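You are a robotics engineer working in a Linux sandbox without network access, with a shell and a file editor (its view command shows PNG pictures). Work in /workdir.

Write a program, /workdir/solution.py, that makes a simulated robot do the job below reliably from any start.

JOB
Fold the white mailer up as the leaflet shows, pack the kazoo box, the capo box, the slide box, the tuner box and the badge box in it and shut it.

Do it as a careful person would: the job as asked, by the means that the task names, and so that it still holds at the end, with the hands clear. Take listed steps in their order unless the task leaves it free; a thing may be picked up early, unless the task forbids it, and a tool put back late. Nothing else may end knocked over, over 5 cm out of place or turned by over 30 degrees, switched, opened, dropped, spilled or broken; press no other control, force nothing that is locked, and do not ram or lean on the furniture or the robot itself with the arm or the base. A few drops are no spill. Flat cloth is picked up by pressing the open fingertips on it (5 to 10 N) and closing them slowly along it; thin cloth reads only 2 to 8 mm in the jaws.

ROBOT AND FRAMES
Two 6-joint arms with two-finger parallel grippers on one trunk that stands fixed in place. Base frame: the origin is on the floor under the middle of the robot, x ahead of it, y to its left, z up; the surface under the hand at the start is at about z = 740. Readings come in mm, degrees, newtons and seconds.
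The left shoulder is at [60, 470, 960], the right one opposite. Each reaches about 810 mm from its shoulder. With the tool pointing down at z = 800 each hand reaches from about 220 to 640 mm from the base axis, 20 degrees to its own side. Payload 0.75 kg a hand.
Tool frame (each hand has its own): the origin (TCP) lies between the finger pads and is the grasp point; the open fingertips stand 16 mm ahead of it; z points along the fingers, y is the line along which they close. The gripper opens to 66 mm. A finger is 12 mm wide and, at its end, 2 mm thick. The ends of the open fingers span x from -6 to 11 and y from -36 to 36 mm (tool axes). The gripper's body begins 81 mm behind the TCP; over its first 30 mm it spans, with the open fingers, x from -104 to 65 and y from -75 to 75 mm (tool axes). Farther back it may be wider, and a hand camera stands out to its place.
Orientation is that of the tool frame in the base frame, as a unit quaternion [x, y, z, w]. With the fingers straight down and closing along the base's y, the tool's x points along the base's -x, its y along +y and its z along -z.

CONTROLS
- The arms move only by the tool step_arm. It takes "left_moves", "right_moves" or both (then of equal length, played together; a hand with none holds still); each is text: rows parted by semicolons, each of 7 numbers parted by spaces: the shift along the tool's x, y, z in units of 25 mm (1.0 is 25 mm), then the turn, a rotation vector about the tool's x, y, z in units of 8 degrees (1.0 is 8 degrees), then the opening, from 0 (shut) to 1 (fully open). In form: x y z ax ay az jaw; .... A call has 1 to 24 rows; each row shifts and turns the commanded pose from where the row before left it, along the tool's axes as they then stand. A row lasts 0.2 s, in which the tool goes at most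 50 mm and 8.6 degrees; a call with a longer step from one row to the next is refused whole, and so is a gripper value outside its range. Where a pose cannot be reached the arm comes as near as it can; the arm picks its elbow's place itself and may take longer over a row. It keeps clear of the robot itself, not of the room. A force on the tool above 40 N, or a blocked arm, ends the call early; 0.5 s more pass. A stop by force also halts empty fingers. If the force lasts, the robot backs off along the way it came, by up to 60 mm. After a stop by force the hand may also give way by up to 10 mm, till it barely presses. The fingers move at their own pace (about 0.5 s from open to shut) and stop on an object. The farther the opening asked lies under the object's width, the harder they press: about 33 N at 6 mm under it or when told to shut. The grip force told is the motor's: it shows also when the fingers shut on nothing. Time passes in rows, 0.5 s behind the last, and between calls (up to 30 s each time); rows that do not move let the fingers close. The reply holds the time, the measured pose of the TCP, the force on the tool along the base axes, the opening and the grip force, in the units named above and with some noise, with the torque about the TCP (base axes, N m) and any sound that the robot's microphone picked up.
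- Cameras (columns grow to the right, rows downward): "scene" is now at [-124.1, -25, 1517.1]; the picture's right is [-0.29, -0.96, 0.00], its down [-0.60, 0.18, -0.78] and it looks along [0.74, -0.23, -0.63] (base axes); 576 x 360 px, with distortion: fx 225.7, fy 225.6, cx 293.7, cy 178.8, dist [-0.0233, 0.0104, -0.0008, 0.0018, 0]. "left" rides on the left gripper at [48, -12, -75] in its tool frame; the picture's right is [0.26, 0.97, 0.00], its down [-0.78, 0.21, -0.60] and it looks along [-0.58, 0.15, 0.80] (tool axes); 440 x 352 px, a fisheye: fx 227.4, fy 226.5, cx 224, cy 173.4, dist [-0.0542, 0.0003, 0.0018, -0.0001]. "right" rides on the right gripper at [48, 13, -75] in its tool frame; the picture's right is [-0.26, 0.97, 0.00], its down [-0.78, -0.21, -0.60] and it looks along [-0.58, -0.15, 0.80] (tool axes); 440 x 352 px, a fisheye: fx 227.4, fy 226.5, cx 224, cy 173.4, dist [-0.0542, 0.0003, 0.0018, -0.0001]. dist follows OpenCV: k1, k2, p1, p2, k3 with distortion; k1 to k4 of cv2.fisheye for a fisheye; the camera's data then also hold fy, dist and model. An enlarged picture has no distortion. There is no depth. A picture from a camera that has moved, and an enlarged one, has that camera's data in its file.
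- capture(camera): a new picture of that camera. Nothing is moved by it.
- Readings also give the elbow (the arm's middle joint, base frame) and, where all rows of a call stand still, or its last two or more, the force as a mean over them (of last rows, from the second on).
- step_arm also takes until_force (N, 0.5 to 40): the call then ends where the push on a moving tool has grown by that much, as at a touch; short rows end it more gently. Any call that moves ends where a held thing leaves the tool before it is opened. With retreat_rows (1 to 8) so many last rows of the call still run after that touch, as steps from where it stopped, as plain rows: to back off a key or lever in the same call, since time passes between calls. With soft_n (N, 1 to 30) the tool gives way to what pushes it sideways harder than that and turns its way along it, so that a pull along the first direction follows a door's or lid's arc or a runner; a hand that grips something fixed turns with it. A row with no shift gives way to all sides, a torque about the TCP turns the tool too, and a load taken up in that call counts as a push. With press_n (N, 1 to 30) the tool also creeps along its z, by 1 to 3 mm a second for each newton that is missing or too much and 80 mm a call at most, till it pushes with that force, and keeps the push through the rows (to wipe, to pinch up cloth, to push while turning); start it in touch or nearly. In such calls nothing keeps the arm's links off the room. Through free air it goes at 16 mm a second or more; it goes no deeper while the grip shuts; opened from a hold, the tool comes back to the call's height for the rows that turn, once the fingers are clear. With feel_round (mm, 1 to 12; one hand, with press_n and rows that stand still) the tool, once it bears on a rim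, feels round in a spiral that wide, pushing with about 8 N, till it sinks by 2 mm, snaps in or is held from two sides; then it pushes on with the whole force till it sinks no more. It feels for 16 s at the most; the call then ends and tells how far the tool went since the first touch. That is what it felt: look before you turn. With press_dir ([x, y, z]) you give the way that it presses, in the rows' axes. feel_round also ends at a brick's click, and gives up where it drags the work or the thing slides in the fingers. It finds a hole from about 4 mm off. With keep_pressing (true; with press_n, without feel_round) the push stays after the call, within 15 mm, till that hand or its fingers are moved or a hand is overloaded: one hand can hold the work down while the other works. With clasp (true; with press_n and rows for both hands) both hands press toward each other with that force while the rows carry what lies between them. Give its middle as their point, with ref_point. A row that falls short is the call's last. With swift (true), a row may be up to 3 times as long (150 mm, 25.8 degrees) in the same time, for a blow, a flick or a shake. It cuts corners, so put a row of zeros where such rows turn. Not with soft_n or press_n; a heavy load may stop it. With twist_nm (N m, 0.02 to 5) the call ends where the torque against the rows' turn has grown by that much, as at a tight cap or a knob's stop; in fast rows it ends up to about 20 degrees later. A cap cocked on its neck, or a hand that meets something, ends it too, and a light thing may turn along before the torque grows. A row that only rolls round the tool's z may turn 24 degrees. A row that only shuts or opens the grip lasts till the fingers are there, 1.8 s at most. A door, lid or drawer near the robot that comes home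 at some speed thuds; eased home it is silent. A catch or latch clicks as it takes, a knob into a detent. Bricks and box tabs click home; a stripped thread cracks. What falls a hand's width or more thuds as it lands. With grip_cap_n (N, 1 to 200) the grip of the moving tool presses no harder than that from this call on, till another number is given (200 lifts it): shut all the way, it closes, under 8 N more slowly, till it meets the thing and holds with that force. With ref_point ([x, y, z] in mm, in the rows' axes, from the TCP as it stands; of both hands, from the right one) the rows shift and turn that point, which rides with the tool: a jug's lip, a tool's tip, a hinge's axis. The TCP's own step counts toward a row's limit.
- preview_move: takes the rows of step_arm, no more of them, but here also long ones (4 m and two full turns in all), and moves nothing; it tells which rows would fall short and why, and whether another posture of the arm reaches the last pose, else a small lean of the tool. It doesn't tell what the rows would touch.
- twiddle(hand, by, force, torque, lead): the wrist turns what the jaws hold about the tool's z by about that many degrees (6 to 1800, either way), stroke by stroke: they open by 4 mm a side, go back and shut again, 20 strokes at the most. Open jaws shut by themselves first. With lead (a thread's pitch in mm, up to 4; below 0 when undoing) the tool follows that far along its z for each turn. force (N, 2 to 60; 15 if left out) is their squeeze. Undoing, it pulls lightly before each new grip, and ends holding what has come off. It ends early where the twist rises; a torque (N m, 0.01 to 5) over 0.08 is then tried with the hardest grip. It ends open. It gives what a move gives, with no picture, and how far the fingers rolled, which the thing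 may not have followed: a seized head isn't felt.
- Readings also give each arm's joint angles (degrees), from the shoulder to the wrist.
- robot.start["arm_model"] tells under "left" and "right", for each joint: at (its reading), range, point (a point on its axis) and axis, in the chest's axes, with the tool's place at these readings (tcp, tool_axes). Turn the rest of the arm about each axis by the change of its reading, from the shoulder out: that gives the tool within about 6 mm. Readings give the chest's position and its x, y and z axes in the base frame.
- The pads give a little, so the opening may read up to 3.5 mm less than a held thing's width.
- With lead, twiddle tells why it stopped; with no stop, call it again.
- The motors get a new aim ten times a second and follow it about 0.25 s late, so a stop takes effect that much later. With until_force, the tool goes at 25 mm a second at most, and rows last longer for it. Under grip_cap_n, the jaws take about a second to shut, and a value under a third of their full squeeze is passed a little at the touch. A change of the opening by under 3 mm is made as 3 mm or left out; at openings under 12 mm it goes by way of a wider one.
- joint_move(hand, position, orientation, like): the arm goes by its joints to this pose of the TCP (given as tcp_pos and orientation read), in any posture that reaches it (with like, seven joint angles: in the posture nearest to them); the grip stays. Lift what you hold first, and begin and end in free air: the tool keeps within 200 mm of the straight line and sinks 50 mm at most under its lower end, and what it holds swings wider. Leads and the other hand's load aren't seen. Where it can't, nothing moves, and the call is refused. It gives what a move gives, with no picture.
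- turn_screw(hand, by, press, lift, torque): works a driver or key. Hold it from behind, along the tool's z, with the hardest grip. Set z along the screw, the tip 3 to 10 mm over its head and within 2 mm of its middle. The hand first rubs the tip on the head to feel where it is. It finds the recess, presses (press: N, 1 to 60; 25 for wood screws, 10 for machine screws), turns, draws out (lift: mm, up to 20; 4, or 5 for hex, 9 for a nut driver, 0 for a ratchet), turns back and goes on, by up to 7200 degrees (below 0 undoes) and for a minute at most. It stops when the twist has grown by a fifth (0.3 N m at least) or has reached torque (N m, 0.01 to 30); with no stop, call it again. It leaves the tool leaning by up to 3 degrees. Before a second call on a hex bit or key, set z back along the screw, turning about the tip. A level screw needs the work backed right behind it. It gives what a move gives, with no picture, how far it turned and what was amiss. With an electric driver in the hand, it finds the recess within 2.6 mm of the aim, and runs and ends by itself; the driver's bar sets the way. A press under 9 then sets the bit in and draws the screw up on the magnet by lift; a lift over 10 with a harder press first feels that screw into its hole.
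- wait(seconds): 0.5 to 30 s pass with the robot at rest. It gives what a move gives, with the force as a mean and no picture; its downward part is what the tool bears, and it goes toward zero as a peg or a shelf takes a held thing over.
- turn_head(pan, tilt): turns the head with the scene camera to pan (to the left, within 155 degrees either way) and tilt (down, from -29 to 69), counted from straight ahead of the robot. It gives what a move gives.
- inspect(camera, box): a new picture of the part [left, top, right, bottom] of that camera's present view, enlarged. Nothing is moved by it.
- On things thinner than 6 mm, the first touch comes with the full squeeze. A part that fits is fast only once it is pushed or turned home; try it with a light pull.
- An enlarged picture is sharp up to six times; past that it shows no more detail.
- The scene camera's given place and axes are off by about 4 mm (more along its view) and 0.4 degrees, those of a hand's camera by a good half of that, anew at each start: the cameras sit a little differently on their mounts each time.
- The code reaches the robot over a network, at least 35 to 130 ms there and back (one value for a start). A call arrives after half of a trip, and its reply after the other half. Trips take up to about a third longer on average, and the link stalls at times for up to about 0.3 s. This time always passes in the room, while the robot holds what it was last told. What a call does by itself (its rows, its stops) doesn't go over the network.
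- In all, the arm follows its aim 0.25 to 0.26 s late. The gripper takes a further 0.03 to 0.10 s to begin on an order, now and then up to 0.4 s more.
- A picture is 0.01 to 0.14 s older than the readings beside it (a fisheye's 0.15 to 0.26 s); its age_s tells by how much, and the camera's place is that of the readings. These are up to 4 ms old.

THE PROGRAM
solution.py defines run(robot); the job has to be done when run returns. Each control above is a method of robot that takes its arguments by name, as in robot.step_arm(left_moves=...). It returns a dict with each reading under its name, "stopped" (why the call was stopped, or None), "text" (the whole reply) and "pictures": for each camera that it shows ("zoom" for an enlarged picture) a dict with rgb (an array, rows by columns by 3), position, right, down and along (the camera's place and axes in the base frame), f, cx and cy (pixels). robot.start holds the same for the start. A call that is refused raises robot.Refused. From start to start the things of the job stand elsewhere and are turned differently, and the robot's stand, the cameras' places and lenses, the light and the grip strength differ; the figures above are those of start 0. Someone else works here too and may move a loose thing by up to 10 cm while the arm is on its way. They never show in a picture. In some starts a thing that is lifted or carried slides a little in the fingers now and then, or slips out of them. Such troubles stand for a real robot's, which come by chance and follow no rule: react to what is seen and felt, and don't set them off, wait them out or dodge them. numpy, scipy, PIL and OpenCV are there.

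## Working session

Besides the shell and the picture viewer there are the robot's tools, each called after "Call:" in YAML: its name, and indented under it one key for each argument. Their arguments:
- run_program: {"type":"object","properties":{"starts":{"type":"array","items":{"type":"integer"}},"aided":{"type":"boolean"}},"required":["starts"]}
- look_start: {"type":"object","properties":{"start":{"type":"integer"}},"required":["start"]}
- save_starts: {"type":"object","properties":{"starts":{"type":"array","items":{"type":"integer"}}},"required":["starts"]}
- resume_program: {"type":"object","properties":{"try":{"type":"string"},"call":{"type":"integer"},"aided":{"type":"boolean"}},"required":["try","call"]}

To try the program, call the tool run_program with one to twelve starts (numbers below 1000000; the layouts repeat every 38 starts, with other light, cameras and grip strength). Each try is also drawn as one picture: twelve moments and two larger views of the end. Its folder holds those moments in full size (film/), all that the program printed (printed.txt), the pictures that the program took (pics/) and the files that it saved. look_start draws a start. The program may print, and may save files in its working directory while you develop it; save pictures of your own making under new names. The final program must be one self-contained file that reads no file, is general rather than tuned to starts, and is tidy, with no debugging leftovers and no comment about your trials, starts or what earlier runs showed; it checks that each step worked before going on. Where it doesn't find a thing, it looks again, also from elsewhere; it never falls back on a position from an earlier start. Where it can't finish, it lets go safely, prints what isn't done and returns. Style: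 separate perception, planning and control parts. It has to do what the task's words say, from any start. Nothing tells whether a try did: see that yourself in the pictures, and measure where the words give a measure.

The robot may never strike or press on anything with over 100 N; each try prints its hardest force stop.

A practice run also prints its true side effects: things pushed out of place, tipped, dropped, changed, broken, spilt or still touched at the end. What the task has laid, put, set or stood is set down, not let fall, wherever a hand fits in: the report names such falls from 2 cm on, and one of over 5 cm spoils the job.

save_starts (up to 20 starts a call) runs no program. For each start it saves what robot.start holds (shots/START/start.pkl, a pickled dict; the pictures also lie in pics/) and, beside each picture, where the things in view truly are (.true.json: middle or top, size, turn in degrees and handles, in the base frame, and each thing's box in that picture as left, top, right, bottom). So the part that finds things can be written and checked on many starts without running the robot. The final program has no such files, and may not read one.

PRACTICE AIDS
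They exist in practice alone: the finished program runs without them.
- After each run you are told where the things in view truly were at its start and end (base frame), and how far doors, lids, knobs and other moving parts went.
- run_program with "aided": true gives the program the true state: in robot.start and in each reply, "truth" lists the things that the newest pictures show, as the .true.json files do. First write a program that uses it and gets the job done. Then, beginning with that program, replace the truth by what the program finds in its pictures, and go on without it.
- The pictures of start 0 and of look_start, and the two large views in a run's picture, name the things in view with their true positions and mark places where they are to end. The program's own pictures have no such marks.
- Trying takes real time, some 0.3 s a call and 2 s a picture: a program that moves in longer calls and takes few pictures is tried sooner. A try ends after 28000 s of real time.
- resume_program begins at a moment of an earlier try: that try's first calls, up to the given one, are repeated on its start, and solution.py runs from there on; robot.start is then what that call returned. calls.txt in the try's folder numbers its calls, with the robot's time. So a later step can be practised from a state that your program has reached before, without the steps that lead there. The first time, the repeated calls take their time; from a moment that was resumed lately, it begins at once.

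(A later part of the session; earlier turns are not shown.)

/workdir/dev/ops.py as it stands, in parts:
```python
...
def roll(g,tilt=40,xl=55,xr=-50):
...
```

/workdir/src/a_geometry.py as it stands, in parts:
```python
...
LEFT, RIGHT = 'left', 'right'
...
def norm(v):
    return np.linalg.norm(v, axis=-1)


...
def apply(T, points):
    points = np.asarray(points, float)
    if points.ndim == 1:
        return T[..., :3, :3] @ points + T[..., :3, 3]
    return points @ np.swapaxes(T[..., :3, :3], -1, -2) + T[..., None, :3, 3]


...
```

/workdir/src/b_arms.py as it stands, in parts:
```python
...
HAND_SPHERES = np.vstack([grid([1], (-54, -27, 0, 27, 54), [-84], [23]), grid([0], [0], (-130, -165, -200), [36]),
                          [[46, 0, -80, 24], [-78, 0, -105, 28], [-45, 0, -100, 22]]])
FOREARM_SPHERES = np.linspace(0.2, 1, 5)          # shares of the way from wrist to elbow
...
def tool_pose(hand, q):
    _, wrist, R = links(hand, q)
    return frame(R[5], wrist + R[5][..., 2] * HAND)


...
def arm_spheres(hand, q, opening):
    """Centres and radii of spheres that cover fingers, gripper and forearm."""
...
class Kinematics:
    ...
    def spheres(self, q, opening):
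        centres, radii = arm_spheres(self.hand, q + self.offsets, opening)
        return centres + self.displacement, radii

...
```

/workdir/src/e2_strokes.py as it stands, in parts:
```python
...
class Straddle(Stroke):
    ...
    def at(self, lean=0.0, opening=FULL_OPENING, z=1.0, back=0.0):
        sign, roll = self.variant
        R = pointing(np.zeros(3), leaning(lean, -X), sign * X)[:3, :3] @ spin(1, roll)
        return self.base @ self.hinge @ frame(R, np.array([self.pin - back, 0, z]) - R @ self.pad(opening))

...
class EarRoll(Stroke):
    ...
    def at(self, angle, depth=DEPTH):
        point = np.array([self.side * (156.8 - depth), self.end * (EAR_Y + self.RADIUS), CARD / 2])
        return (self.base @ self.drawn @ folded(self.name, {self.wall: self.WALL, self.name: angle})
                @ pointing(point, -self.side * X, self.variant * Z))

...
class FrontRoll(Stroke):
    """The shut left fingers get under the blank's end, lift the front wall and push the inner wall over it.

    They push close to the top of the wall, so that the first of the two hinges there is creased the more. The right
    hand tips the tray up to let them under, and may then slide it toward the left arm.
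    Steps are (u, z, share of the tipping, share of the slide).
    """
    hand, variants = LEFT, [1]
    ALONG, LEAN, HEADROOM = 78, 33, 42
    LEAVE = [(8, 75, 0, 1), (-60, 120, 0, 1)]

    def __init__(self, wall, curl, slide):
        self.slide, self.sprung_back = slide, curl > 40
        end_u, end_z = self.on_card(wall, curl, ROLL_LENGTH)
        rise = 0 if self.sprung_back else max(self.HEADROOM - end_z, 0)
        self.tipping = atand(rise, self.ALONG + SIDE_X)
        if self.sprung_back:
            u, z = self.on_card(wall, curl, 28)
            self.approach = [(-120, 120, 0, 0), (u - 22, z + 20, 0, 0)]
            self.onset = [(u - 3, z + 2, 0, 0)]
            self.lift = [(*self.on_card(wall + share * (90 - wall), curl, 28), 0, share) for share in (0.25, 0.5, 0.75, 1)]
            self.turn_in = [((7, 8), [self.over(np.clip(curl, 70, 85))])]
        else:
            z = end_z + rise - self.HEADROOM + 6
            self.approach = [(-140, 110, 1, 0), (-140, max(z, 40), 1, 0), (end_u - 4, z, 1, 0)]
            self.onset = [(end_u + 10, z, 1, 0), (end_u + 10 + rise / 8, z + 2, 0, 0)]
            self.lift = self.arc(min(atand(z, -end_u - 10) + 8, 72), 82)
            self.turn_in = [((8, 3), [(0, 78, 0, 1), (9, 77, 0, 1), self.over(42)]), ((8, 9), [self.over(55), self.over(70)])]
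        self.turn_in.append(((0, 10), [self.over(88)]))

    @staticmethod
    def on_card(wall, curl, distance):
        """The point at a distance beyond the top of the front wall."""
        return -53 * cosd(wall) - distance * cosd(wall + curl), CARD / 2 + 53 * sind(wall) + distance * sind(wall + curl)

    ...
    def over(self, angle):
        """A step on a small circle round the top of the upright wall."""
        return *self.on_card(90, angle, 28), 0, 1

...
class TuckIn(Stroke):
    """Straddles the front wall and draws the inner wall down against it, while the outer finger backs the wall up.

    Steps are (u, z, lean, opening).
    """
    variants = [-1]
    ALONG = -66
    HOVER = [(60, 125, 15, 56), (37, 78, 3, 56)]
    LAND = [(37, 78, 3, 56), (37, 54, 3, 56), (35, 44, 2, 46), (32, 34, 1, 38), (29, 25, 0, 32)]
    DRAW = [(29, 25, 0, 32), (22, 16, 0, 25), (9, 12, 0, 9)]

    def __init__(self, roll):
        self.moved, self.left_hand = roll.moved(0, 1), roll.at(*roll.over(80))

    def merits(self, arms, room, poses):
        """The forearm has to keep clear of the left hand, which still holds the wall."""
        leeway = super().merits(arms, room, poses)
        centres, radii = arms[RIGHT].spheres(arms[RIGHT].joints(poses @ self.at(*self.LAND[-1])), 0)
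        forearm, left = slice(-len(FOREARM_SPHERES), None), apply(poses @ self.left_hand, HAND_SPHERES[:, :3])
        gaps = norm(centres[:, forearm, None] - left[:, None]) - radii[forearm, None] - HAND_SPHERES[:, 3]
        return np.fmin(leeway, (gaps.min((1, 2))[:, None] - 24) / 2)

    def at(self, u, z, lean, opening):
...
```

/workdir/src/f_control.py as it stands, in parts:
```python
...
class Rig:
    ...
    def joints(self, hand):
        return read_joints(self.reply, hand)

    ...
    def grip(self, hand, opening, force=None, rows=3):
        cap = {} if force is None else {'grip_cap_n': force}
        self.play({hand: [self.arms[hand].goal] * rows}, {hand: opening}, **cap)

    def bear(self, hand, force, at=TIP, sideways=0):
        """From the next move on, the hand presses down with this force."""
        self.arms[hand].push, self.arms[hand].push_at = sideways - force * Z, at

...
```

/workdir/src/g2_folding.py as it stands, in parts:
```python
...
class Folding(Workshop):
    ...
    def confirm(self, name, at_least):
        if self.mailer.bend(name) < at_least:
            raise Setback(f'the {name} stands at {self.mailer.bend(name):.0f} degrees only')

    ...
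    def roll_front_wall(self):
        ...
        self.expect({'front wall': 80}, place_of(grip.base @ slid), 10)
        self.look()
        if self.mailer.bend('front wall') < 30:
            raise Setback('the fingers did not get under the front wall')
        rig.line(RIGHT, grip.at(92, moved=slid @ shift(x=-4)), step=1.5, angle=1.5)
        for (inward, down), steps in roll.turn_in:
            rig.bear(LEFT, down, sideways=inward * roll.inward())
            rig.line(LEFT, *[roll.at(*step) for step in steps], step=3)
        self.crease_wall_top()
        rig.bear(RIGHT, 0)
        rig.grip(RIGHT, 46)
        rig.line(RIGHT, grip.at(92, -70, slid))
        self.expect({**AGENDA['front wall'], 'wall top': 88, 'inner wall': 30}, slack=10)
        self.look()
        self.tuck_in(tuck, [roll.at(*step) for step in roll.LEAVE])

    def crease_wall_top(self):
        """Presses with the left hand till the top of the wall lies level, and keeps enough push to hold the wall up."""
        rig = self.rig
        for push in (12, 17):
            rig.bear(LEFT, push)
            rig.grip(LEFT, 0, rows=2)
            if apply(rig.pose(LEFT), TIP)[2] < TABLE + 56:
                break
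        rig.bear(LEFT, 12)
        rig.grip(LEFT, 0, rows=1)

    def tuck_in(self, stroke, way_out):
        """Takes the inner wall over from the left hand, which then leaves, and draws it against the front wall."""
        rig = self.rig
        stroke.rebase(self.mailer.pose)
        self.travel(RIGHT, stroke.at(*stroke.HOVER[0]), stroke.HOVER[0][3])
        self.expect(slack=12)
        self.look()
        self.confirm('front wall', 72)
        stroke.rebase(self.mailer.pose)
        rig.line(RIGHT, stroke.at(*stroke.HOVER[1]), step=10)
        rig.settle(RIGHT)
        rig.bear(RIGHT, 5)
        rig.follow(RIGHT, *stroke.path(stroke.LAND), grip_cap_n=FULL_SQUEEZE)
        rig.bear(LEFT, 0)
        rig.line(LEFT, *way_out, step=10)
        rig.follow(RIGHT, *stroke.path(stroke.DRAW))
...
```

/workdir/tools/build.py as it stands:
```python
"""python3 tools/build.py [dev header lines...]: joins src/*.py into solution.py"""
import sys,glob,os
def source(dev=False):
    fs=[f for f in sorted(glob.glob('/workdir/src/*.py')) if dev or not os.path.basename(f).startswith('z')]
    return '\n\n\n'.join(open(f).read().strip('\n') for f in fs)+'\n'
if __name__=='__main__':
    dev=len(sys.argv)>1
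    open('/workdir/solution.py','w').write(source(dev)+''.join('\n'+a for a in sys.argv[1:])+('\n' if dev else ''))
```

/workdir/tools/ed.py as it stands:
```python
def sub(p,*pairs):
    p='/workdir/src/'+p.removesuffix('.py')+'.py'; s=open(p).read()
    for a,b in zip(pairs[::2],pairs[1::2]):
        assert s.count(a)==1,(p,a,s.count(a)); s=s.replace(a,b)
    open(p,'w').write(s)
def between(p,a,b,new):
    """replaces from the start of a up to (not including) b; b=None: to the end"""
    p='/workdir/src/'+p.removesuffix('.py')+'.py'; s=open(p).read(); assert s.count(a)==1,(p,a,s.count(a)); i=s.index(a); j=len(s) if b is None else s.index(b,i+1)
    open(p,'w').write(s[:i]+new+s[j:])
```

```bash
cd /workdir/tools; export OMP_NUM_THREADS=1 PYTHONPATH=$PYTHONPATH:.; cat > /tmp/e.py <<'E'
from ed import *
sub('e2_strokes',
"""    ALONG, LEAN, HEADROOM = 78, 33, 42
    LEAVE = [(8, 75, 0, 1), (-60, 120, 0, 1)]
""","""    ALONG, LEAN, HEADROOM, RADIUS = 85, 33, 42, 24
    LEAVE = [(10, 66, 0, 1), (-20, 72, 0, 1), (-60, 110, 0, 1)]
""",
"""            u, z = self.on_card(wall, curl, 28)
""","""            radius = np.interp(curl, [90, 110], [self.RADIUS + 2, 14])
            u, z = self.on_card(wall, curl, radius)
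""",
"""self.on_card(wall + share * (90 - wall), curl, 28), 0, share) for share in (0.25, 0.5, 0.75, 1)]
            self.turn_in = [((7, 8), [self.over(np.clip(curl, 70, 85))])]
""","""self.on_card(wall + share * (90 - wall), curl, radius), 0, share) for share in (0.25, 0.5, 0.75, 1)]
            self.turn_in = [((6, 9), [(*self.on_card(90, np.clip(curl, 65, 85), radius - 2), 0, 1)])]
""",
"""            self.turn_in = [((8, 3), [(0, 78, 0, 1), (9, 77, 0, 1), self.over(42)]), ((8, 9), [self.over(55), self.over(70)])]
        self.turn_in.append(((0, 10), [self.over(88)]))
""","""            self.turn_in = [((8, 5), [self.over(angle) for angle in (0, 20, 42)]), ((6, 9), [self.over(55), self.over(68)])]
""",
"return *self.on_card(90, angle, 28), 0, 1","return *self.on_card(90, angle, self.RADIUS), 0, 1",
"""    ALONG = -66
    HOVER = [(60, 125, 15, 56), (37, 78, 3, 56)]
    LAND = [(37, 78, 3, 56), (37, 54, 3, 56),""","""    ALONG = -73
    HOVER = [(60, 125, 15, 62), (37, 78, 3, 62)]
    LAND = [(37, 78, 3, 62), (37, 54, 3, 58),""",
"roll.at(*roll.over(80))","roll.at(*roll.over(70))",
"""        centres, radii = arms[RIGHT].spheres(arms[RIGHT].joints(poses @ self.at(*self.LAND[-1])), 0)
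        forearm, left = slice(-len(FOREARM_SPHERES), None), apply(poses @ self.left_hand, HAND_SPHERES[:, :3])
        gaps = norm(centres[:, forearm, None] - left[:, None]) - radii[forearm, None] - HAND_SPHERES[:, 3]
        return np.fmin(leeway, (gaps.min((1, 2))[:, None] - 24) / 2)
""","""        centres, radii = arm_spheres(RIGHT, arms[RIGHT].joints(poses @ self.at(*self.LAND[-1])), 0)
        left = apply(tool_pose(LEFT, arms[LEFT].joints(poses @ self.left_hand)), HAND_SPHERES[:, :3])
        forearm = slice(-len(FOREARM_SPHERES), None)
        gaps = norm(centres[:, forearm, None] - left[:, None]) - radii[forearm, None] - HAND_SPHERES[:, 3]
        return np.fmin(leeway, gaps.min((1, 2))[:, None] - 38)
""")
sub('g2_folding',"""        self.crease_wall_top()
""","""        rig.bear(LEFT, 11)
        rig.grip(LEFT, 0, rows=1)
""","'wall top': 88, 'inner wall': 30}","'wall top': 72, 'inner wall': 20}","self.confirm('front wall', 72)","self.confirm('front wall', 64)")
between('g2_folding',"    def crease_wall_top","    def tuck_in","")
E
python3 /tmp/e.py; cd ..; python3 tools/build.py "resumed('101_start3',405,'101_start1',405)" "only(5)" "DEV['stop']='far wing'" "watch_turn()" "watch('tuck_in','front wall',FRONT)"; cat tools/dry2.py | head -60
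```

```text
"""runs the job on the kinematic fake: every expectation comes true"""
from S import *
import S, fake
D='/tmp/dry'+sys.argv[1]; os.makedirs(D,exist_ok=True); os.chdir(D)
def prepare(w):
    p,w.survey,o=layout(s); w.room=Room(w.survey); w.mailer=Mailer(p); w.scene=Shot(w.rig.robot.start['pictures']['scene']); DEV['boxes']=o['boxes']
    for h in SIDE: w.rig.anchor(h); w.rig.line(h, shift(290 - w.rig.goal(h)[0, 3], -60 * SIDE[h], 30) @ w.rig.goal(h), step=30)
    w.park(RIGHT,LEFT)
def look(w):
    w.doubt=Doubt(); return True
def locate(w,item,hand=None):
    if item.name not in w.boxes:
        t=start(s)[1][item.name]; w.boxes[item.name]=Box(item,lying([*t['centre'][:2],t['yaw']],749),np.array(item.size,float))
    return w.boxes[item.name]
Packer.locate=locate; Workshop.look_from_hand=lambda *a:None; Packer.check_held=lambda *a:None
Rig.touch_down=lambda *a:(-2.,15.); Job.MOST_ROUNDS=90; _et=Folding.enter_tabs; Folding.enter_tabs=lambda w,s:(_et(w,s),setattr(w.rig,'clicks',2)); _op=Rig.opening; Rig.opening=lambda r,h:max(_op(r,h),8*(sys._getframe(1).f_code.co_name=='tuck_in')); Folding.level=lambda *a:-2.3; Job.prepare=prepare; Workshop.look=look; Rig.settle=lambda *a:None; Rig.pose=Rig.goal; Job.take_step=S._take
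def sl(w,b,t):
    L=Packer.locate; Packer.locate=lambda w,i,h=None: Box(i,t.goal,b.size)
    try: dev_slide(w,b,t)
    finally: Packer.locate=L
    w.boxes[b.item.name]=Box(b.item,t.goal,b.size)
Packer.slide_box=sl
_nm=StationPlanner.next_move
def nm(self,step,m):
    r=_nm(self,step,m); note("move?",step,r and (round(r.worth,1),round(r.leeway,1),type(r.stroke).__name__,getattr(r.stroke,"name",""),r.stroke.variant,r.stroke.merits(self.arms,self.room(step),m.pose[None]).max().round(1),r.stroke.bind(self.arms,self.room(step),m.pose) and "")); return r
StationPlanner.next_move=nm
for s in map(int,sys.argv[1:]):
    if os.path.exists('notes.txt'): os.remove('notes.txt')
    r=fake.Fake(s); t=time.time(); DEV['n']=0; print(s,end=' '); run(r); print('  ',' '.join(l.split()[3][0]+l.split()[5] for l in open('notes.txt') if l.startswith('  pick')),'rows',r.rows,'calls',DEV['n'],'%.0fs'%(time.time()-t),flush=True)
```

Call:
resume_program:
  try: "101_start3"
  call: 405
  aided: true

```text
start 3: the program ran to its end; ended at 857 s after 86 calls; force stops 0; side effects: none; picture: runs/102_start3/film.png
truly, at the start (base frame, mm): white mailer middle [397.0, -288.0, 741.0], turned -170.0 degrees; kazoo box middle [361.0, 11.0, 760.0], turned 158.0 degrees; white mailer inside top [397.0, -290.0, 743.0], turned -170.0 degrees; capo box middle [392.0, 76.0, 759.0], turned 151.0 degrees; slide box middle [423.0, 142.0, 761.0], turned 160.0 degrees; tuner box middle [496.0, 193.0, 760.0], turned 152.0 degrees; badge box middle [417.0, 231.0, 758.0], turned 159.0 degrees; white mailer inner wall middle [365.0, -113.0, 741.0], turned to -0.0 degrees (shut 90.0, open 0.0); white mailer wall top middle [371.0, -142.0, 741.0], turned to -0.0 degrees (shut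 90.0, open 0.0); white mailer front wall middle [376.0, -171.0, 741.0], turned to -0.0 degrees (shut 90.0, open 0.0); white mailer right front ear middle [245.0, -196.0, 741.0], turned to -0.0 degrees (shut 90.0, open 0.0); white mailer left front ear middle [507.0, -149.0, 741.0], turned to -0.0 degrees (shut 90.0, open 0.0); order board middle [411.0, 117.0, 744.0], turned 155.0 degrees; white mailer right side middle [266.0, -311.0, 741.0], turned to 0.0 degrees (shut 90.0, open 0.0); white mailer left side middle [528.0, -265.0, 741.0], turned to 0.0 degrees (shut 90.0, open 0.0); white mailer back wall middle [417.0, -404.0, 741.0], turned to -0.0 degrees (shut 90.0, open 0.0)
truly, at the end (base frame, mm): white mailer middle [403.0, -212.0, 742.0], turned -172.0 degrees; kazoo box middle [361.0, 11.0, 760.0], turned 158.0 degrees; white mailer inside top [403.0, -214.0, 743.0], turned -172.0 degrees; capo box middle [392.0, 76.0, 759.0], turned 151.0 degrees; slide box middle [423.0, 142.0, 761.0], turned 160.0 degrees; tuner box middle [496.0, 193.0, 760.0], turned 152.0 degrees; badge box middle [417.0, 231.0, 758.0], turned 159.0 degrees; white mailer right lid wing middle [313.0, -462.0, 742.0], turned to 0.3 degrees (shut 90.0, open 0.0); white mailer lid flap middle [449.0, -549.0, 742.0], turned to 0.0 degrees (shut 90.0, open 0.0); white mailer lid middle [434.0, -441.0, 741.0], turned to 0.0 degrees (shut 90.0, open 0.0); white mailer right back ear middle [338.0, -317.0, 769.0], turned to 77.5 degrees (shut 90.0, open 0.0); white mailer back wall middle [419.0, -329.0, 742.0], turned to -0.0 degrees (shut 90.0, open 0.0); white mailer right side middle [297.0, -227.0, 768.0], turned to 88.8 degrees (shut 90.0, open 0.0); white mailer left back ear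 middle [496.0, -300.0, 769.0], turned to 66.5 degrees (shut 90.0, open 0.0); white mailer left lid wing middle [556.0, -428.0, 742.0], turned to 0.3 degrees (shut 90.0, open 0.0)
truly, parts that move: white mailer inner wall turns from 90 (shut) to 0 (open) degrees: -0 at the start, -0.1 to 109.4 on the way, 99.6 at the end; white mailer wall top turns from 90 (shut) to 0 (open) degrees: -0 at the start, -0.4 to 97.4 on the way, 79.5 at the end; white mailer front wall turns from 90 (shut) to 0 (open) degrees: -0 at the start, -1.7 to 90.6 on the way, 89.6 at the end; white mailer right front ear turns from 90 (shut) to 0 (open) degrees: -0 at the start, -25 to 135.8 on the way, 89.6 at the end; white mailer left front ear turns from 90 (shut) to 0 (open) degrees: -0 at the start, -31.3 to 132.1 on the way, 89.6 at the end; white mailer right side turns from 90 (shut) to 0 (open) degrees: 0 at the start, 0 to 148.1 on the way, 88.8 at the end; white mailer left side turns from 90 (shut) to 0 (open) degrees: 0 at the start, 0 to 149 on the way, 88.8 at the end; white mailer back wall turns from 90 (shut) to 0 (open) degrees: -0 at the start, -1.2 to 2.4 on the way, -0 at the end
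Stopping: dev stop. Not done: far wing, near wing, flap, back wall, packing, lid.
```

```bash
cd /workdir; cut -c1-150 runs/102_start3/notes.txt
```

```text
resumed 101_start3 405
roll_front_wall @405 t=740
    L 416 -2 -0 -0 82 82 t10 [-107.    5.] [-16.   5.]
    L 418 -1 -0 -0 82 82 t11 [-109.    5.] [ 5. -5.]
    L 420 -1 -0 -0 82 82 t11 [-108.    6.] [ 6. -6.]
    L 422 15 10 8 82 82 t0 [-97.   5.] [-17.   4.]
    L 425 78 6 4 81 82 t0 [-17.  76.] [12. -4.]
  look 426 (395,-220,188.7) FW=78 wt=6 iw=4 nw=81 nfe=87 nbe=78 fw=82 ffe=86 fbe=67 unclear ERR [-0.3 -0.5  0.2] {'nfe': -13}
    L 430 91 46 11 92 82 t0 [17. 69.] [-25.   4.]
    L 432 91 65 10 92 82 t0 [24. 66.] [-24.  12.]
    L 434 90 66 10 92 82 t0 [24. 66.] [-7. 12.]
  look 437 (398,-212,188.9) FW=90 wt=68 iw=10 nw=92 nfe=90 ffe=102 unclear 
tuck_in @439 t=792
  look 441 (398,-212,189.0) fw=84 unclear 
    450 88 97 39 t0  in 29,32 out -3,32 l0 d31 g5 F3,9
    453 89 95 66 t0  in 18,22 out -2,22 l0 d20 g32 F10,14
    455 89 94 67 t0  in 18,22 out -2,22 l-0 d19 g31 F9,14
    457 88 93 58 t0  in 26,18 out -3,18 l-0 d28 g3 F-6,-5
    459 89 94 60 t0  in 26,17 out -3,17 l0 d28 g1 F7,5
    461 89 95 61 t0  in 27,13 out -3,13 l-0 d29 g2 F7,6
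    463 89 95 61 t0  in 27,12 out -2,12 l-0 d29 g1 F6,4
    465 89 83 84 t0  in 18,12 out -2,12 l-0 d19 g26 F5,5
    467 90 77 90 t0  in 18,12 out -10,22 l20 d28 g11 F-4,-1
    469 88 81 74 t0  in 27,14 out -3,14 l0 d30 g2 F6,4
    471 88 82 75 t0  in 27,11 out -4,11 l-0 d29 g1 F7,4
    473 88 82 75 t0  in 28,10 out -3,10 l0 d29 g1 F-3,4
    475 88 82 75 t0  in 27,10 out -3,10 l0 d29 g2 F-5,-3
    477 90 71 109 t0  in 8,11 out -1,11 l0 d8 g28 F-4,0
heard 478 click, click
    479 90 80 101 t2  in 8,13 out -9,20 l20 d18 g10 F-5,-1
    481 90 80 100 t0  in 29,11 out -2,11 l0 d30 g0 F7,3
    483 90 80 100 t0  in 54,12 out -13,12 l-0 d66 g0 F-8,-4
    485 90 80 100 t0  in 54,13 out -12,12 l-0 d66 g0 F-6,-4
  look 489 (399,-211,188.5) wt=80 iw=100 nw=89 fw=89 ffe=90 
let_go @490 t=852
end 491 cpu 13
```

```bash
cd /workdir; python3 tools/build.py "watch_turn()"; cd tools; export OMP_NUM_THREADS=1 PYTHONPATH=$PYTHONPATH:.; nohup nice -n 15 python3 dry2.py $(seq 0 37) > /tmp/dryall 2>&1 &
echo ok
```

```text
ok
```

Call:
run_program:
  starts: [7,10,12,13,14,15]
  aided: true

```text
start 7: the program ran to its end; ended at 1808 s after 1041 calls; force stops 1, the hardest at 40 N; side effects: none; picture: runs/103_start7/film.png
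truly, at the start (base frame, mm): white mailer middle [377.0, -321.0, 741.0], turned 150.0 degrees; kazoo box middle [286.0, 54.0, 760.0], turned 101.0 degrees; white mailer inside top [376.0, -322.0, 743.0], turned 150.0 degrees; capo box middle [358.0, 64.0, 759.0], turned 94.0 degrees; slide box middle [430.0, 74.0, 761.0], turned 103.0 degrees; tuner box middle [513.0, 42.0, 760.0], turned 95.0 degrees; badge box middle [500.0, 129.0, 758.0], turned 102.0 degrees; order board middle [403.0, 70.0, 744.0], turned 98.0 degrees; white mailer right front ear middle [320.0, -153.0, 741.0], turned to -0.0 degrees (shut 90.0, open 0.0); white mailer front wall middle [436.0, -218.0, 741.0], turned to -0.0 degrees (shut 90.0, open 0.0); white mailer right side middle [262.0, -254.0, 741.0], turned to 0.0 degrees (shut 90.0, open 0.0); white mailer wall top middle [451.0, -192.0, 741.0], turned to -0.0 degrees (shut 90.0, open 0.0); white mailer inner wall middle [465.0, -167.0, 741.0], turned to -0.0 degrees (shut 90.0, open 0.0); white mailer right back ear middle [203.0, -356.0, 741.0], turned to 0.0 degrees (shut 90.0, open 0.0); white mailer back wall middle [318.0, -423.0, 741.0], turned to -0.0 degrees (shut 90.0, open 0.0); orange cloth middle [657.0, 144.0, 757.0], its own corners [[632.0, 241.0, 741.0], [666.0, 168.0, 741.0], [744.0, 56.0, 741.0], [571.0, 135.0, 741.0]], 29% lying open
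truly, at the end (base frame, mm): white mailer middle [489.0, -171.0, 741.0], turned -175.0 degrees; badge box middle [490.0, -134.0, 752.0], turned -84.0 degrees
truly, parts that move: white mailer right front ear turns from 90 (shut) to 0 (open) degrees: -0 at the start, -26.4 to 131.1 on the way, 89.6 at the end; white mailer front wall turns from 90 (shut) to 0 (open) degrees: -0 at the start, -0 to 90.6 on the way, 89.6 at the end; white mailer right side turns from 90 (shut) to 0 (open) degrees: 0 at the start, 0 to 148.5 on the way, 89.5 at the end; white mailer wall top turns from 90 (shut) to 0 (open) degrees: -0 at the start, -0.1 to 96.4 on the way, 79.9 at the end; white mailer inner wall turns from 90 (shut) to 0 (open) degrees: -0 at the start, -0 to 109.5 on the way, 99.2 at the end; white mailer right back ear turns from 90 (shut) to 0 (open) degrees: 0 at the start, -26.6 to 131.5 on the way, 89.4 at the end; white mailer back wall turns from 90 (shut) to 0 (open) degrees: -0 at the start, -0.5 to 90.5 on the way, 87.5 at the end; white mailer left front ear turns from 90 (shut) to 0 (open) degrees: -0 at the start, -15.5 to 121.9 on the way, 89.6 at the end
STOP call 264 stopped in row 23 (right hand): the force on the tool passed its limit at 40 N (the readings are from after th
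Setback: the near wing stands at -1 degrees only.
The mailer is folded, packed and shut.

start 10: the program ran to its end; ended at 1833 s after 1056 calls; force stops 1, the hardest at 45 N; side effects: none; picture: runs/103_start10/film.png
truly, at the start (base frame, mm): white mailer middle [410.0, -231.0, 741.0], turned -160.0 degrees; kazoo box middle [421.0, 288.0, 760.0], turned -11.0 degrees; white mailer inside top [410.0, -233.0, 743.0], turned -160.0 degrees; capo box middle [402.0, 217.0, 759.0], turned -18.0 degrees; slide box middle [384.0, 147.0, 761.0], turned -9.0 degrees; tuner box middle [322.0, 83.0, 760.0], turned -17.0 degrees; badge box middle [408.0, 61.0, 758.0], turned -10.0 degrees; order board middle [391.0, 174.0, 744.0], turned -14.0 degrees; white mailer front wall middle [369.0, -120.0, 741.0], turned to -0.0 degrees (shut 90.0, open 0.0); white mailer wall top middle [359.0, -92.0, 741.0], turned to -0.0 degrees (shut 90.0, open 0.0); white mailer inner wall middle [348.0, -65.0, 741.0], turned to -0.0 degrees (shut 90.0, open 0.0); white mailer right front ear middle [244.0, -167.0, 741.0], turned to -0.0 degrees (shut 90.0, open 0.0); white mailer right side middle [285.0, -278.0, 741.0], turned to 0.0 degrees (shut 90.0, open 0.0); white mailer left front ear middle [494.0, -75.0, 741.0], turned to -0.0 degrees (shut 90.0, open 0.0); white mailer left side middle [535.0, -185.0, 741.0], turned to 0.0 degrees (shut 90.0, open 0.0); white mailer back wall middle [451.0, -342.0, 741.0], turned to -0.0 degrees (shut 90.0, open 0.0)
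truly, at the end (base frame, mm): white mailer middle [432.0, -192.0, 741.0], turned -176.0 degrees; kazoo box middle [499.0, -194.0, 757.0], turned 94.0 degrees; white mailer inside top [432.0, -194.0, 743.0], turned -176.0 degrees; capo box middle [438.0, -222.0, 753.0], turned 93.0 degrees; slide box middle [373.0, -240.0, 755.0], turned -85.0 degrees; tuner box middle [368.0, -165.0, 754.0], turned -86.0 degrees; badge box middle [434.0, -149.0, 752.0], turned -176.0 degrees; white mailer back wall middle [438.0, -284.0, 768.0], turned to 87.5 degrees (shut 90.0, open 0.0); white mailer right lid wing middle [332.0, -202.0, 777.0], turned to 96.1 degrees (shut 90.0, open 0.0); white mailer right side middle [325.0, -199.0, 768.0], turned to 89.5 degrees (shut 90.0, open 0.0); white mailer lid middle [432.0, -199.0, 797.0], turned to 90.5 degrees (shut 90.0, open 0.0); white mailer left back ear middle [515.0, -275.0, 768.0], turned to 89.4 degrees (shut 90.0, open 0.0)
truly, parts that move: white mailer front wall turns from 90 (shut) to 0 (open) degrees: -0 at the start, -0 to 90.6 on the way, 89.5 at the end; white mailer wall top turns from 90 (shut) to 0 (open) degrees: -0 at the start, -0.1 to 96.8 on the way, 80.3 at the end; white mailer inner wall turns from 90 (shut) to 0 (open) degrees: -0 at the start, -0 to 109.3 on the way, 98.8 at the end; white mailer right front ear turns from 90 (shut) to 0 (open) degrees: -0 at the start, -25.2 to 130 on the way, 89.6 at the end; white mailer right side turns from 90 (shut) to 0 (open) degrees: 0 at the start, 0 to 146.8 on the way, 89.5 at the end; white mailer left front ear turns from 90 (shut) to 0 (open) degrees: -0 at the start, -22.8 to 126.7 on the way, 89.6 at the end; white mailer left side turns from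 90 (shut) to 0 (open) degrees: 0 at the start, 0 to 146.3 on the way, 89.5 at the end; white mailer back wall turns from 90 (shut) to 0 (open) degrees: -0 at the start, -0.8 to 90.5 on the way, 87.5 at the end
STOP call 246 stopped in row 11 (right hand): the force on the tool passed its limit at 45 N (the readings are from after th
The mailer is folded, packed and shut.

start 12: the program ran to its end; ended at 1609 s after 965 calls; force stops 1, the hardest at 45 N; side effects: none; picture: runs/103_start12/film.png
truly, at the start (base frame, mm): white mailer middle [437.0, -326.0, 741.0], turned -160.0 degrees; kazoo box middle [353.0, 160.0, 760.0], turned 41.0 degrees; white mailer inside top [437.0, -327.0, 743.0], turned -160.0 degrees; capo box middle [397.0, 103.0, 759.0], turned 34.0 degrees; slide box middle [442.0, 45.0, 761.0], turned 43.0 degrees; tuner box middle [454.0, -43.0, 760.0], turned 35.0 degrees; badge box middle [524.0, 11.0, 758.0], turned 42.0 degrees; order board middle [425.0, 67.0, 744.0], turned 38.0 degrees; white mailer inner wall middle [378.0, -158.0, 741.0], turned to -0.0 degrees (shut 90.0, open 0.0); white mailer wall top middle [387.0, -186.0, 741.0], turned to -0.0 degrees (shut 90.0, open 0.0); white mailer right front ear middle [272.0, -259.0, 741.0], turned to -0.0 degrees (shut 90.0, open 0.0); white mailer front wall middle [397.0, -214.0, 741.0], turned to -0.0 degrees (shut 90.0, open 0.0); white mailer right side middle [311.0, -370.0, 741.0], turned to 0.0 degrees (shut 90.0, open 0.0); white mailer left front ear middle [523.0, -170.0, 741.0], turned to -0.0 degrees (shut 90.0, open 0.0)
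truly, at the end (base frame, mm): white mailer middle [393.0, -224.0, 741.0], turned 175.0 degrees; kazoo box middle [456.0, -235.0, 754.0], turned -94.0 degrees; white mailer inside top [393.0, -225.0, 743.0], turned 175.0 degrees; capo box middle [393.0, -258.0, 753.0], turned 85.0 degrees; slide box middle [327.0, -256.0, 755.0], turned 84.0 degrees; tuner box middle [332.0, -183.0, 754.0], turned 174.0 degrees; badge box middle [401.0, -186.0, 752.0], turned 85.0 degrees; white mailer right back ear middle [308.0, -304.0, 768.0], turned to 89.4 degrees (shut 90.0, open 0.0); white mailer back wall middle [384.0, -316.0, 768.0], turned to 87.5 degrees (shut 90.0, open 0.0); white mailer left back ear middle [462.0, -319.0, 768.0], turned to 89.4 degrees (shut 90.0, open 0.0); white mailer lid middle [392.0, -231.0, 797.0], turned to 91.0 degrees (shut 90.0, open 0.0); white mailer right lid wing middle [291.0, -217.0, 776.0], turned to 90.6 degrees (shut 90.0, open 0.0); white mailer right side middle [287.0, -214.0, 768.0], turned to 89.4 degrees (shut 90.0, open 0.0)
truly, parts that move: white mailer inner wall turns from 90 (shut) to 0 (open) degrees: -0 at the start, -0.1 to 109.5 on the way, 98.7 at the end; white mailer wall top turns from 90 (shut) to 0 (open) degrees: -0 at the start, -0.1 to 97.5 on the way, 80.5 at the end; white mailer right front ear turns from 90 (shut) to 0 (open) degrees: -0 at the start, -21.3 to 125.5 on the way, 89.6 at the end; white mailer front wall turns from 90 (shut) to 0 (open) degrees: -0 at the start, -0 to 90.7 on the way, 89.5 at the end; white mailer right side turns from 90 (shut) to 0 (open) degrees: 0 at the start, 0 to 145.4 on the way, 89.4 at the end; white mailer left front ear turns from 90 (shut) to 0 (open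) degrees: -0 at the start, -15.7 to 119 on the way, 89.6 at the end; white mailer right back ear turns from 90 (shut) to 0 (open) degrees: 0 at the start, -21.5 to 122.3 on the way, 89.4 at the end; white mailer right lid wing turns from 90 (shut) to 0 (open) degrees: 0 at the start, 0 to 171 on the way, 90.6 at the end
STOP call 222 stopped in row 11 (right hand): the force on the tool passed its limit at 45 N (the readings are from after th
The mailer is folded, packed and shut.

start 13: the program ran to its end; ended at 1665 s after 987 calls; force stops 1, the hardest at 40 N; side effects: none; picture: runs/103_start13/film.png
truly, at the start (base frame, mm): white mailer middle [401.0, -261.0, 741.0], turned -154.0 degrees; kazoo box middle [549.0, 64.0, 760.0], turned -87.0 degrees; white mailer inside top [402.0, -262.0, 743.0], turned -154.0 degrees; capo box middle [476.0, 64.0, 759.0], turned -94.0 degrees; slide box middle [403.0, 64.0, 761.0], turned -85.0 degrees; tuner box middle [326.0, 109.0, 760.0], turned -93.0 degrees; badge box middle [325.0, 21.0, 758.0], turned -86.0 degrees; white mailer back wall middle [453.0, -367.0, 741.0], turned to -0.0 degrees (shut 90.0, open 0.0); order board middle [431.0, 64.0, 744.0], turned -90.0 degrees; white mailer left side middle [520.0, -202.0, 741.0], turned to 0.0 degrees (shut 90.0, open 0.0); white mailer left back ear middle [572.0, -307.0, 741.0], turned to 0.0 degrees (shut 90.0, open 0.0); white mailer right side middle [281.0, -319.0, 741.0], turned to 0.0 degrees (shut 90.0, open 0.0); white mailer right back ear middle [333.0, -425.0, 741.0], turned to 0.0 degrees (shut 90.0, open 0.0); white mailer lid middle [503.0, -468.0, 741.0], turned to 0.0 degrees (shut 90.0, open 0.0); white mailer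 front wall middle [349.0, -154.0, 741.0], turned to -0.0 degrees (shut 90.0, open 0.0); white mailer wall top middle [335.0, -128.0, 741.0], turned to -0.0 degrees (shut 90.0, open 0.0)
truly, at the end (base frame, mm): white mailer middle [427.0, -194.0, 741.0], turned -175.0 degrees; kazoo box middle [492.0, -198.0, 754.0], turned -87.0 degrees; white mailer inside top [427.0, -196.0, 743.0], turned -175.0 degrees; capo box middle [434.0, -231.0, 753.0], turned -86.0 degrees; slide box middle [368.0, -238.0, 755.0], turned -85.0 degrees; badge box middle [428.0, -152.0, 752.0], turned 94.0 degrees; white mailer back wall middle [435.0, -286.0, 768.0], turned to 87.5 degrees (shut 90.0, open 0.0); white mailer right lid wing middle [326.0, -205.0, 775.0], turned to 89.5 degrees (shut 90.0, open 0.0); white mailer right side middle [321.0, -202.0, 768.0], turned to 89.5 degrees (shut 90.0, open 0.0); white mailer lid middle [428.0, -201.0, 796.0], turned to 91.6 degrees (shut 90.0, open 0.0)
truly, parts that move: white mailer back wall turns from 90 (shut) to 0 (open) degrees: -0 at the start, -0.8 to 90.5 on the way, 87.5 at the end; white mailer left side turns from 90 (shut) to 0 (open) degrees: 0 at the start, 0 to 148.1 on the way, 89.5 at the end; white mailer left back ear turns from 90 (shut) to 0 (open) degrees: 0 at the start, -27.8 to 132 on the way, 89.5 at the end; white mailer right side turns from 90 (shut) to 0 (open) degrees: 0 at the start, 0 to 149.5 on the way, 89.5 at the end; white mailer right back ear turns from 90 (shut) to 0 (open) degrees: 0 at the start, -28.8 to 164.9 on the way, 89.5 at the end; white mailer lid turns from 90 (shut) to 0 (open) degrees: 0 at the start, -1.3 to 91.7 on the way, 91.6 at the end; white mailer front wall turns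 from 90 (shut) to 0 (open) degrees: -0 at the start, -0 to 90.7 on the way, 89.5 at the end; white mailer wall top turns from 90 (shut) to 0 (open) degrees: -0 at the start, -0.1 to 97.4 on the way, 80.4 at the end
STOP call 214 stopped in row 13 (right hand): the force on the tool passed its limit at 40 N (the readings are from after th
The mailer is folded, packed and shut.

start 14: the program ran to its end; ended at 2042 s after 1164 calls; force stops 1, the hardest at 40 N; side effects: none; picture: runs/103_start14/film.png
truly, at the start (base frame, mm): white mailer middle [384.0, -204.0, 741.0], turned 161.0 degrees; kazoo box middle [289.0, 188.0, 760.0], turned 89.0 degrees; white mailer inside top [384.0, -206.0, 743.0], turned 161.0 degrees; capo box middle [361.0, 184.0, 759.0], turned 82.0 degrees; slide box middle [434.0, 179.0, 761.0], turned 91.0 degrees; tuner box middle [508.0, 129.0, 760.0], turned 83.0 degrees; badge box middle [514.0, 217.0, 758.0], turned 90.0 degrees; order board middle [406.0, 180.0, 744.0], turned 86.0 degrees; white mailer right front ear middle [297.0, -50.0, 741.0], turned to -0.0 degrees (shut 90.0, open 0.0); white mailer right side middle [258.0, -161.0, 741.0], turned to 0.0 degrees (shut 90.0, open 0.0); white mailer front wall middle [423.0, -93.0, 741.0], turned to -0.0 degrees (shut 90.0, open 0.0); white mailer wall top middle [432.0, -64.0, 741.0], turned to -0.0 degrees (shut 90.0, open 0.0); white mailer inner wall middle [442.0, -37.0, 741.0], turned to -0.0 degrees (shut 90.0, open 0.0); white mailer right back ear middle [220.0, -272.0, 741.0], turned to 0.0 degrees (shut 90.0, open 0.0); white mailer back wall middle [346.0, -316.0, 741.0], turned to -0.0 degrees (shut 90.0, open 0.0); orange cloth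 middle [657.0, 194.0, 757.0], its own corners [[632.0, 292.0, 741.0], [666.0, 218.0, 741.0], [744.0, 106.0, 741.0], [571.0, 185.0, 741.0]], 29% lying open
truly, at the end (base frame, mm): white mailer middle [439.0, -183.0, 741.0], turned -175.0 degrees; white mailer inside top [439.0, -185.0, 743.0], turned -175.0 degrees; badge box middle [439.0, -145.0, 752.0], turned 5.0 degrees; white mailer back wall middle [447.0, -274.0, 768.0], turned to 90.4 degrees (shut 90.0, open 0.0)
truly, parts that move: white mailer right front ear turns from 90 (shut) to 0 (open) degrees: -0 at the start, -23.8 to 130.5 on the way, 89.6 at the end; white mailer right side turns from 90 (shut) to 0 (open) degrees: 0 at the start, 0 to 147.4 on the way, 89.4 at the end; white mailer front wall turns from 90 (shut) to 0 (open) degrees: -0 at the start, -0 to 90.7 on the way, 89.5 at the end; white mailer wall top turns from 90 (shut) to 0 (open) degrees: -0 at the start, -0 to 97.2 on the way, 80.5 at the end; white mailer inner wall turns from 90 (shut) to 0 (open) degrees: -0 at the start, -0 to 110.1 on the way, 98.6 at the end; white mailer right back ear turns from 90 (shut) to 0 (open) degrees: 0 at the start, -23.9 to 128.8 on the way, 90 at the end; white mailer back wall turns from 90 (shut) to 0 (open) degrees: -0 at the start, -1.9 to 90.5 on the way, 90.4 at the end; white mailer left front ear turns from 90 (shut) to 0 (open) degrees: -0 at the start, -18 to 128.8 on the way, 89.6 at the end
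STOP call 155 stopped in row 2 (right hand): the force on the tool passed its limit at 40 N (the readings are from after the
Setback: stopped in row 2 (right hand): the force on the tool passed its limit at 40 N (the reading.
Setback: the near wing stands at -2 degrees only.
Setback: the far wing stands at 1 degrees only.
Setback: the capo box is not held.
The mailer is folded, packed and shut.

start 15: the program ran to its end; ended at 1788 s after 1052 calls; force stops 0; side effects: none; picture: runs/103_start15/film.png
truly, at the start (base frame, mm): white mailer middle [386.0, -307.0, 741.0], turned 169.0 degrees; kazoo box middle [559.0, 119.0, 760.0], turned -81.0 degrees; white mailer inside top [385.0, -308.0, 743.0], turned 169.0 degrees; capo box middle [487.0, 112.0, 759.0], turned -88.0 degrees; slide box middle [414.0, 105.0, 761.0], turned -79.0 degrees; tuner box middle [333.0, 141.0, 760.0], turned -87.0 degrees; badge box middle [342.0, 54.0, 758.0], turned -80.0 degrees; white mailer front wall middle [408.0, -191.0, 741.0], turned to -0.0 degrees (shut 90.0, open 0.0); white mailer wall top middle [414.0, -161.0, 741.0], turned to -0.0 degrees (shut 90.0, open 0.0); white mailer right front ear middle [277.0, -166.0, 741.0], turned to -0.0 degrees (shut 90.0, open 0.0); white mailer inner wall middle [419.0, -133.0, 741.0], turned to -0.0 degrees (shut 90.0, open 0.0); order board middle [442.0, 108.0, 744.0], turned -84.0 degrees; white mailer right side middle [255.0, -282.0, 741.0], turned to -0.0 degrees (shut 90.0, open 0.0); white mailer left front ear middle [538.0, -217.0, 741.0], turned to -0.0 degrees (shut 90.0, open 0.0); white mailer left side middle [516.0, -332.0, 741.0], turned to 0.0 degrees (shut 90.0, open 0.0); white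 mailer back wall middle [363.0, -423.0, 741.0], turned to -0.0 degrees (shut 90.0, open 0.0)
truly, at the end (base frame, mm): white mailer middle [455.0, -182.0, 741.0], turned -175.0 degrees; kazoo box middle [519.0, -181.0, 754.0], turned 95.0 degrees; capo box middle [464.0, -218.0, 753.0], turned -85.0 degrees; slide box middle [397.0, -228.0, 755.0], turned 95.0 degrees; tuner box middle [397.0, -155.0, 754.0], turned 4.0 degrees; badge box middle [458.0, -138.0, 752.0], turned 95.0 degrees; white mailer right back ear middle [385.0, -277.0, 768.0], turned to 89.4 degrees (shut 90.0, open 0.0); white mailer back wall middle [463.0, -275.0, 768.0], turned to 87.4 degrees (shut 90.0, open 0.0)
truly, parts that move: white mailer front wall turns from 90 (shut) to 0 (open) degrees: -0 at the start, -0 to 90.7 on the way, 89.6 at the end; white mailer wall top turns from 90 (shut) to 0 (open) degrees: -0 at the start, -0.1 to 96.5 on the way, 79.9 at the end; white mailer right front ear turns from 90 (shut) to 0 (open) degrees: -0 at the start, -30.6 to 134.9 on the way, 89.6 at the end; white mailer inner wall turns from 90 (shut) to 0 (open) degrees: -0 at the start, -0.1 to 109.6 on the way, 99.2 at the end; white mailer right side turns from 90 (shut) to 0 (open) degrees: -0 at the start, -0 to 150.2 on the way, 89.5 at the end; white mailer left front ear turns from 90 (shut) to 0 (open) degrees: -0 at the start, -23.7 to 129.7 on the way, 89.6 at the end; white mailer left side turns from 90 (shut) to 0 (open) degrees: 0 at the start, 0 to 147.1 on the way, 89.5 at the end; white mailer back wall turns from 90 (shut) to 0 (open) degrees: -0 at the start, -0.5 to 90.5 on the way, 87.4 at the end
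The mailer is folded, packed and shut.
```

```bash
cd /workdir/runs; for s in 7 10 12 13 14 15; do echo "== $s"; grep -A14 "^close_lid" 103_start$s/notes.txt | cut -c1-190; done; cat /tmp/dryall | sed 's/The mailer is folded, packed and shut./ok/' | uniq | awk '{printf "%s ",$0} /rows/{print ""}' | sed 's/  */ /g' | cut -c1-200
```

```text
== 7
close_lid @994 t=1713
  look 997 (481,-159,185.5)  
  look 1016 (483,-160,185.6) bw=90 l=62 nbe=90 
tuck_flap @1017 t=1759
press_lid @1027 t=1783
  look 1037 (483,-158,185.1) bw=88 l=91 fl=88 ERR [ 2.2 -0.1  0.1] {'nbe': -11}
let_go @1041 t=1804
end 1041 cpu 122
== 10
close_lid @1011 t=1743
  look 1014 (421,-199,184.2)  
  look 1033 (422,-199,184.1) bw=90 l=60 nbe=90 
tuck_flap @1034 t=1786
press_lid @1044 t=1808
  look 1054 (422,-197,183.7) bw=88 l=90 fl=89 
let_go @1056 t=1830
end 1056 cpu 107
== 12
close_lid @921 t=1523
  look 924 (395,-221,175.1)  
  look 942 (396,-221,174.8) bw=90 l=62 
tuck_flap @943 t=1563
press_lid @953 t=1585
  look 963 (396,-220,174.5) bw=88 l=91 fl=88 
let_go @965 t=1606
end 965 cpu 103
== 13
close_lid @943 t=1577
  look 946 (426,-200,184.7)  
  look 964 (428,-202,184.2) bw=90 l=58 nbe=90 fbe=90 
tuck_flap @965 t=1618
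press_lid @975 t=1640
  look 985 (428,-199,184.3) bw=88 l=92 fl=88 
let_go @987 t=1662
end 987 cpu 106
== 14
close_lid @1115 t=1942
  look 1118 (433,-189,184.9)  
  look 1136 (435,-192,184.3) bw=90 l=62 
tuck_flap @1137 t=1990
press_lid @1147 t=2014
  look 1157 (438,-188,184.8) l=91 fl=89 unclear ERR [ 0.3  1.3 -0. ] {'bw': 10}
  look 1161 (438,-188,184.8)  ERR [ 0.4  1.2 -0.1] {'bw': 11}
let_go @1164 t=2036
end 1164 cpu 124
== 15
close_lid @1008 t=1699
  look 1011 (453,-186,185.5)  
  look 1030 (454,-187,185.1) bw=90 l=62 nbe=90 
tuck_flap @1031 t=1743
press_lid @1039 t=1764
  look 1049 (457,-182,185.2) bw=87 l=90 fl=89 
let_go @1052 t=1784
end 1052 cpu 113
0 ok lS35 r35 r12 lS20 r35 l0 r0 l0 r12 l12 r12 rows 5760 calls 561 22s 
1 ok r12 l12 r0 l35 r0 l0 r12 l12 r0 rows 5365 calls 513 27s 
2 ok l0 r12 l12 r12 l35 r24 r35 l45 l35 r0 rows 5662 calls 554 25s 
3 ok r12 l0 r12 l0 r0 l0 r0 l0 r0 rows 5242 calls 508 21s 
4 ok r35 r12 l0 r0 l0 r0 l0 r12 l0 r12 rows 5718 calls 550 24s 
5 ok l0 r12 l0 r0 l0 r0 l0 r12 l0 r0 rows 5735 calls 548 29s 
6 ok lS35 r0 r12 r24 r35 l0 r12 rows 5390 calls 525 28s 
7 ok r12 r24 l0 r0 l35 r0 l0 r0 rows 5296 calls 509 21s 
8 ok l12 r12 l0 r0 l0 r0 l0 r12 l0 r0 rows 5397 calls 528 27s 
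9 ok l45 r12 l0 r0 l0 r0 r12 r35 rows 5178 calls 500 22s 
10 ok l12 r12 l0 r0 l0 r0 r12 r24 rows 5184 calls 501 20s 
11 ok r35 l0 r0 l0 r0 l12 r12 l35 r0 rows 5317 calls 520 30s 
12 ok r35 l0 r0 r24 r0 l35 r12 rows 5229 calls 502 29s 
13 ok l35 r12 r35 r24 r35 r0 rows 5066 calls 489 23s 
14 ok l0 r12 l0 r0 l0 r0 l0 r12 l0 r0 rows 5566 calls 549 33s 
15 ok l35 r12 l0 r0 l35 r0 r35 r12 rows 5375 calls 516 22s 
16 ok l45 r12 l0 r0 l35 r0 r24 l24 r0 rows 5301 calls 513 21s 
17 ok r24 l0 r0 l0 r0 l0 r12 l0 r0 rows 5320 calls 517 27s 
18 ok r12 r24 l12 r0 l45 r35 l24 r0 rows 5160 calls 497 25s 
19 ok l35 r35 r35 r12 r0 r0 rows 4907 calls 476 21s 
20 ok l0 r12 l0 r0 l0 r0 l0 r12 l0 r0 rows 5411 calls 534 33s 
21 ok l0 r12 l0 r0 r24 r0 r12 rows 5164 calls 498 16s 
22 ok l0 r12 l0 r0 l0 r0 l0 r12 l24 r0 rows 5374 calls 519 19s 
23 ok l0 r12 l12 r0 l24 r0 r0 r12 rows 5106 calls 492 13s 
24 ok l0 r12 l0 r0 l0 r0 l0 r12 l0 r0 rows 5281 calls 520 18s 
25 ok l35 r12 l0 r0 l12 r0 r35 r12 rows 5050 calls 491 14s 
26 ok l0 r12 l0 r0 l0 r0 r12 l0 r0 rows 5392 calls 527 16s 
27 ok r12 r12 r0 l24 r12 r24 rows 4996 calls 484 14s 
28 ok r24 l0 r0 l0 r0 l0 r12 l0 r0 rows 5349 calls 512 16s 
29 ok r35 l0 r0 l0 r0 l0 r12 l0 r0 rows 5254 calls 506 14s 
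30 ok l0 r12 l0 r0 l0 r0 l12 r12 l24 r0 rows 5548 calls 552 18s 
31 ok r12 r24 l0 r0 l0 r12 l0 r12 rows 5424 calls 516 14s 
32 ok l35 r12 l12 r12 l0 r0 l0 r12 l0 r0 rows 5566 calls 527 16s 
33 ok l0 r12 l0 r0 l0 r0 l12 r12 l24 r0 rows 5448 calls 536 17s 
34 ok l35 r12 l12 r12 l0 r0 l0 r12 l0 r0 rows 5466 calls 525 16s 
35 ok l24 r12 l0 r0 l35 r0 r12 l24 r0 rows 5318 calls 513 20s 
36 ok r35 r12 l0 r0 r35 r45 l12 r0 rows 5298 calls 515 23s 
37 ok r12 l12 r0 l12 r0 l24 r0 l24 r0 rows 5183 calls 505 21s 
```

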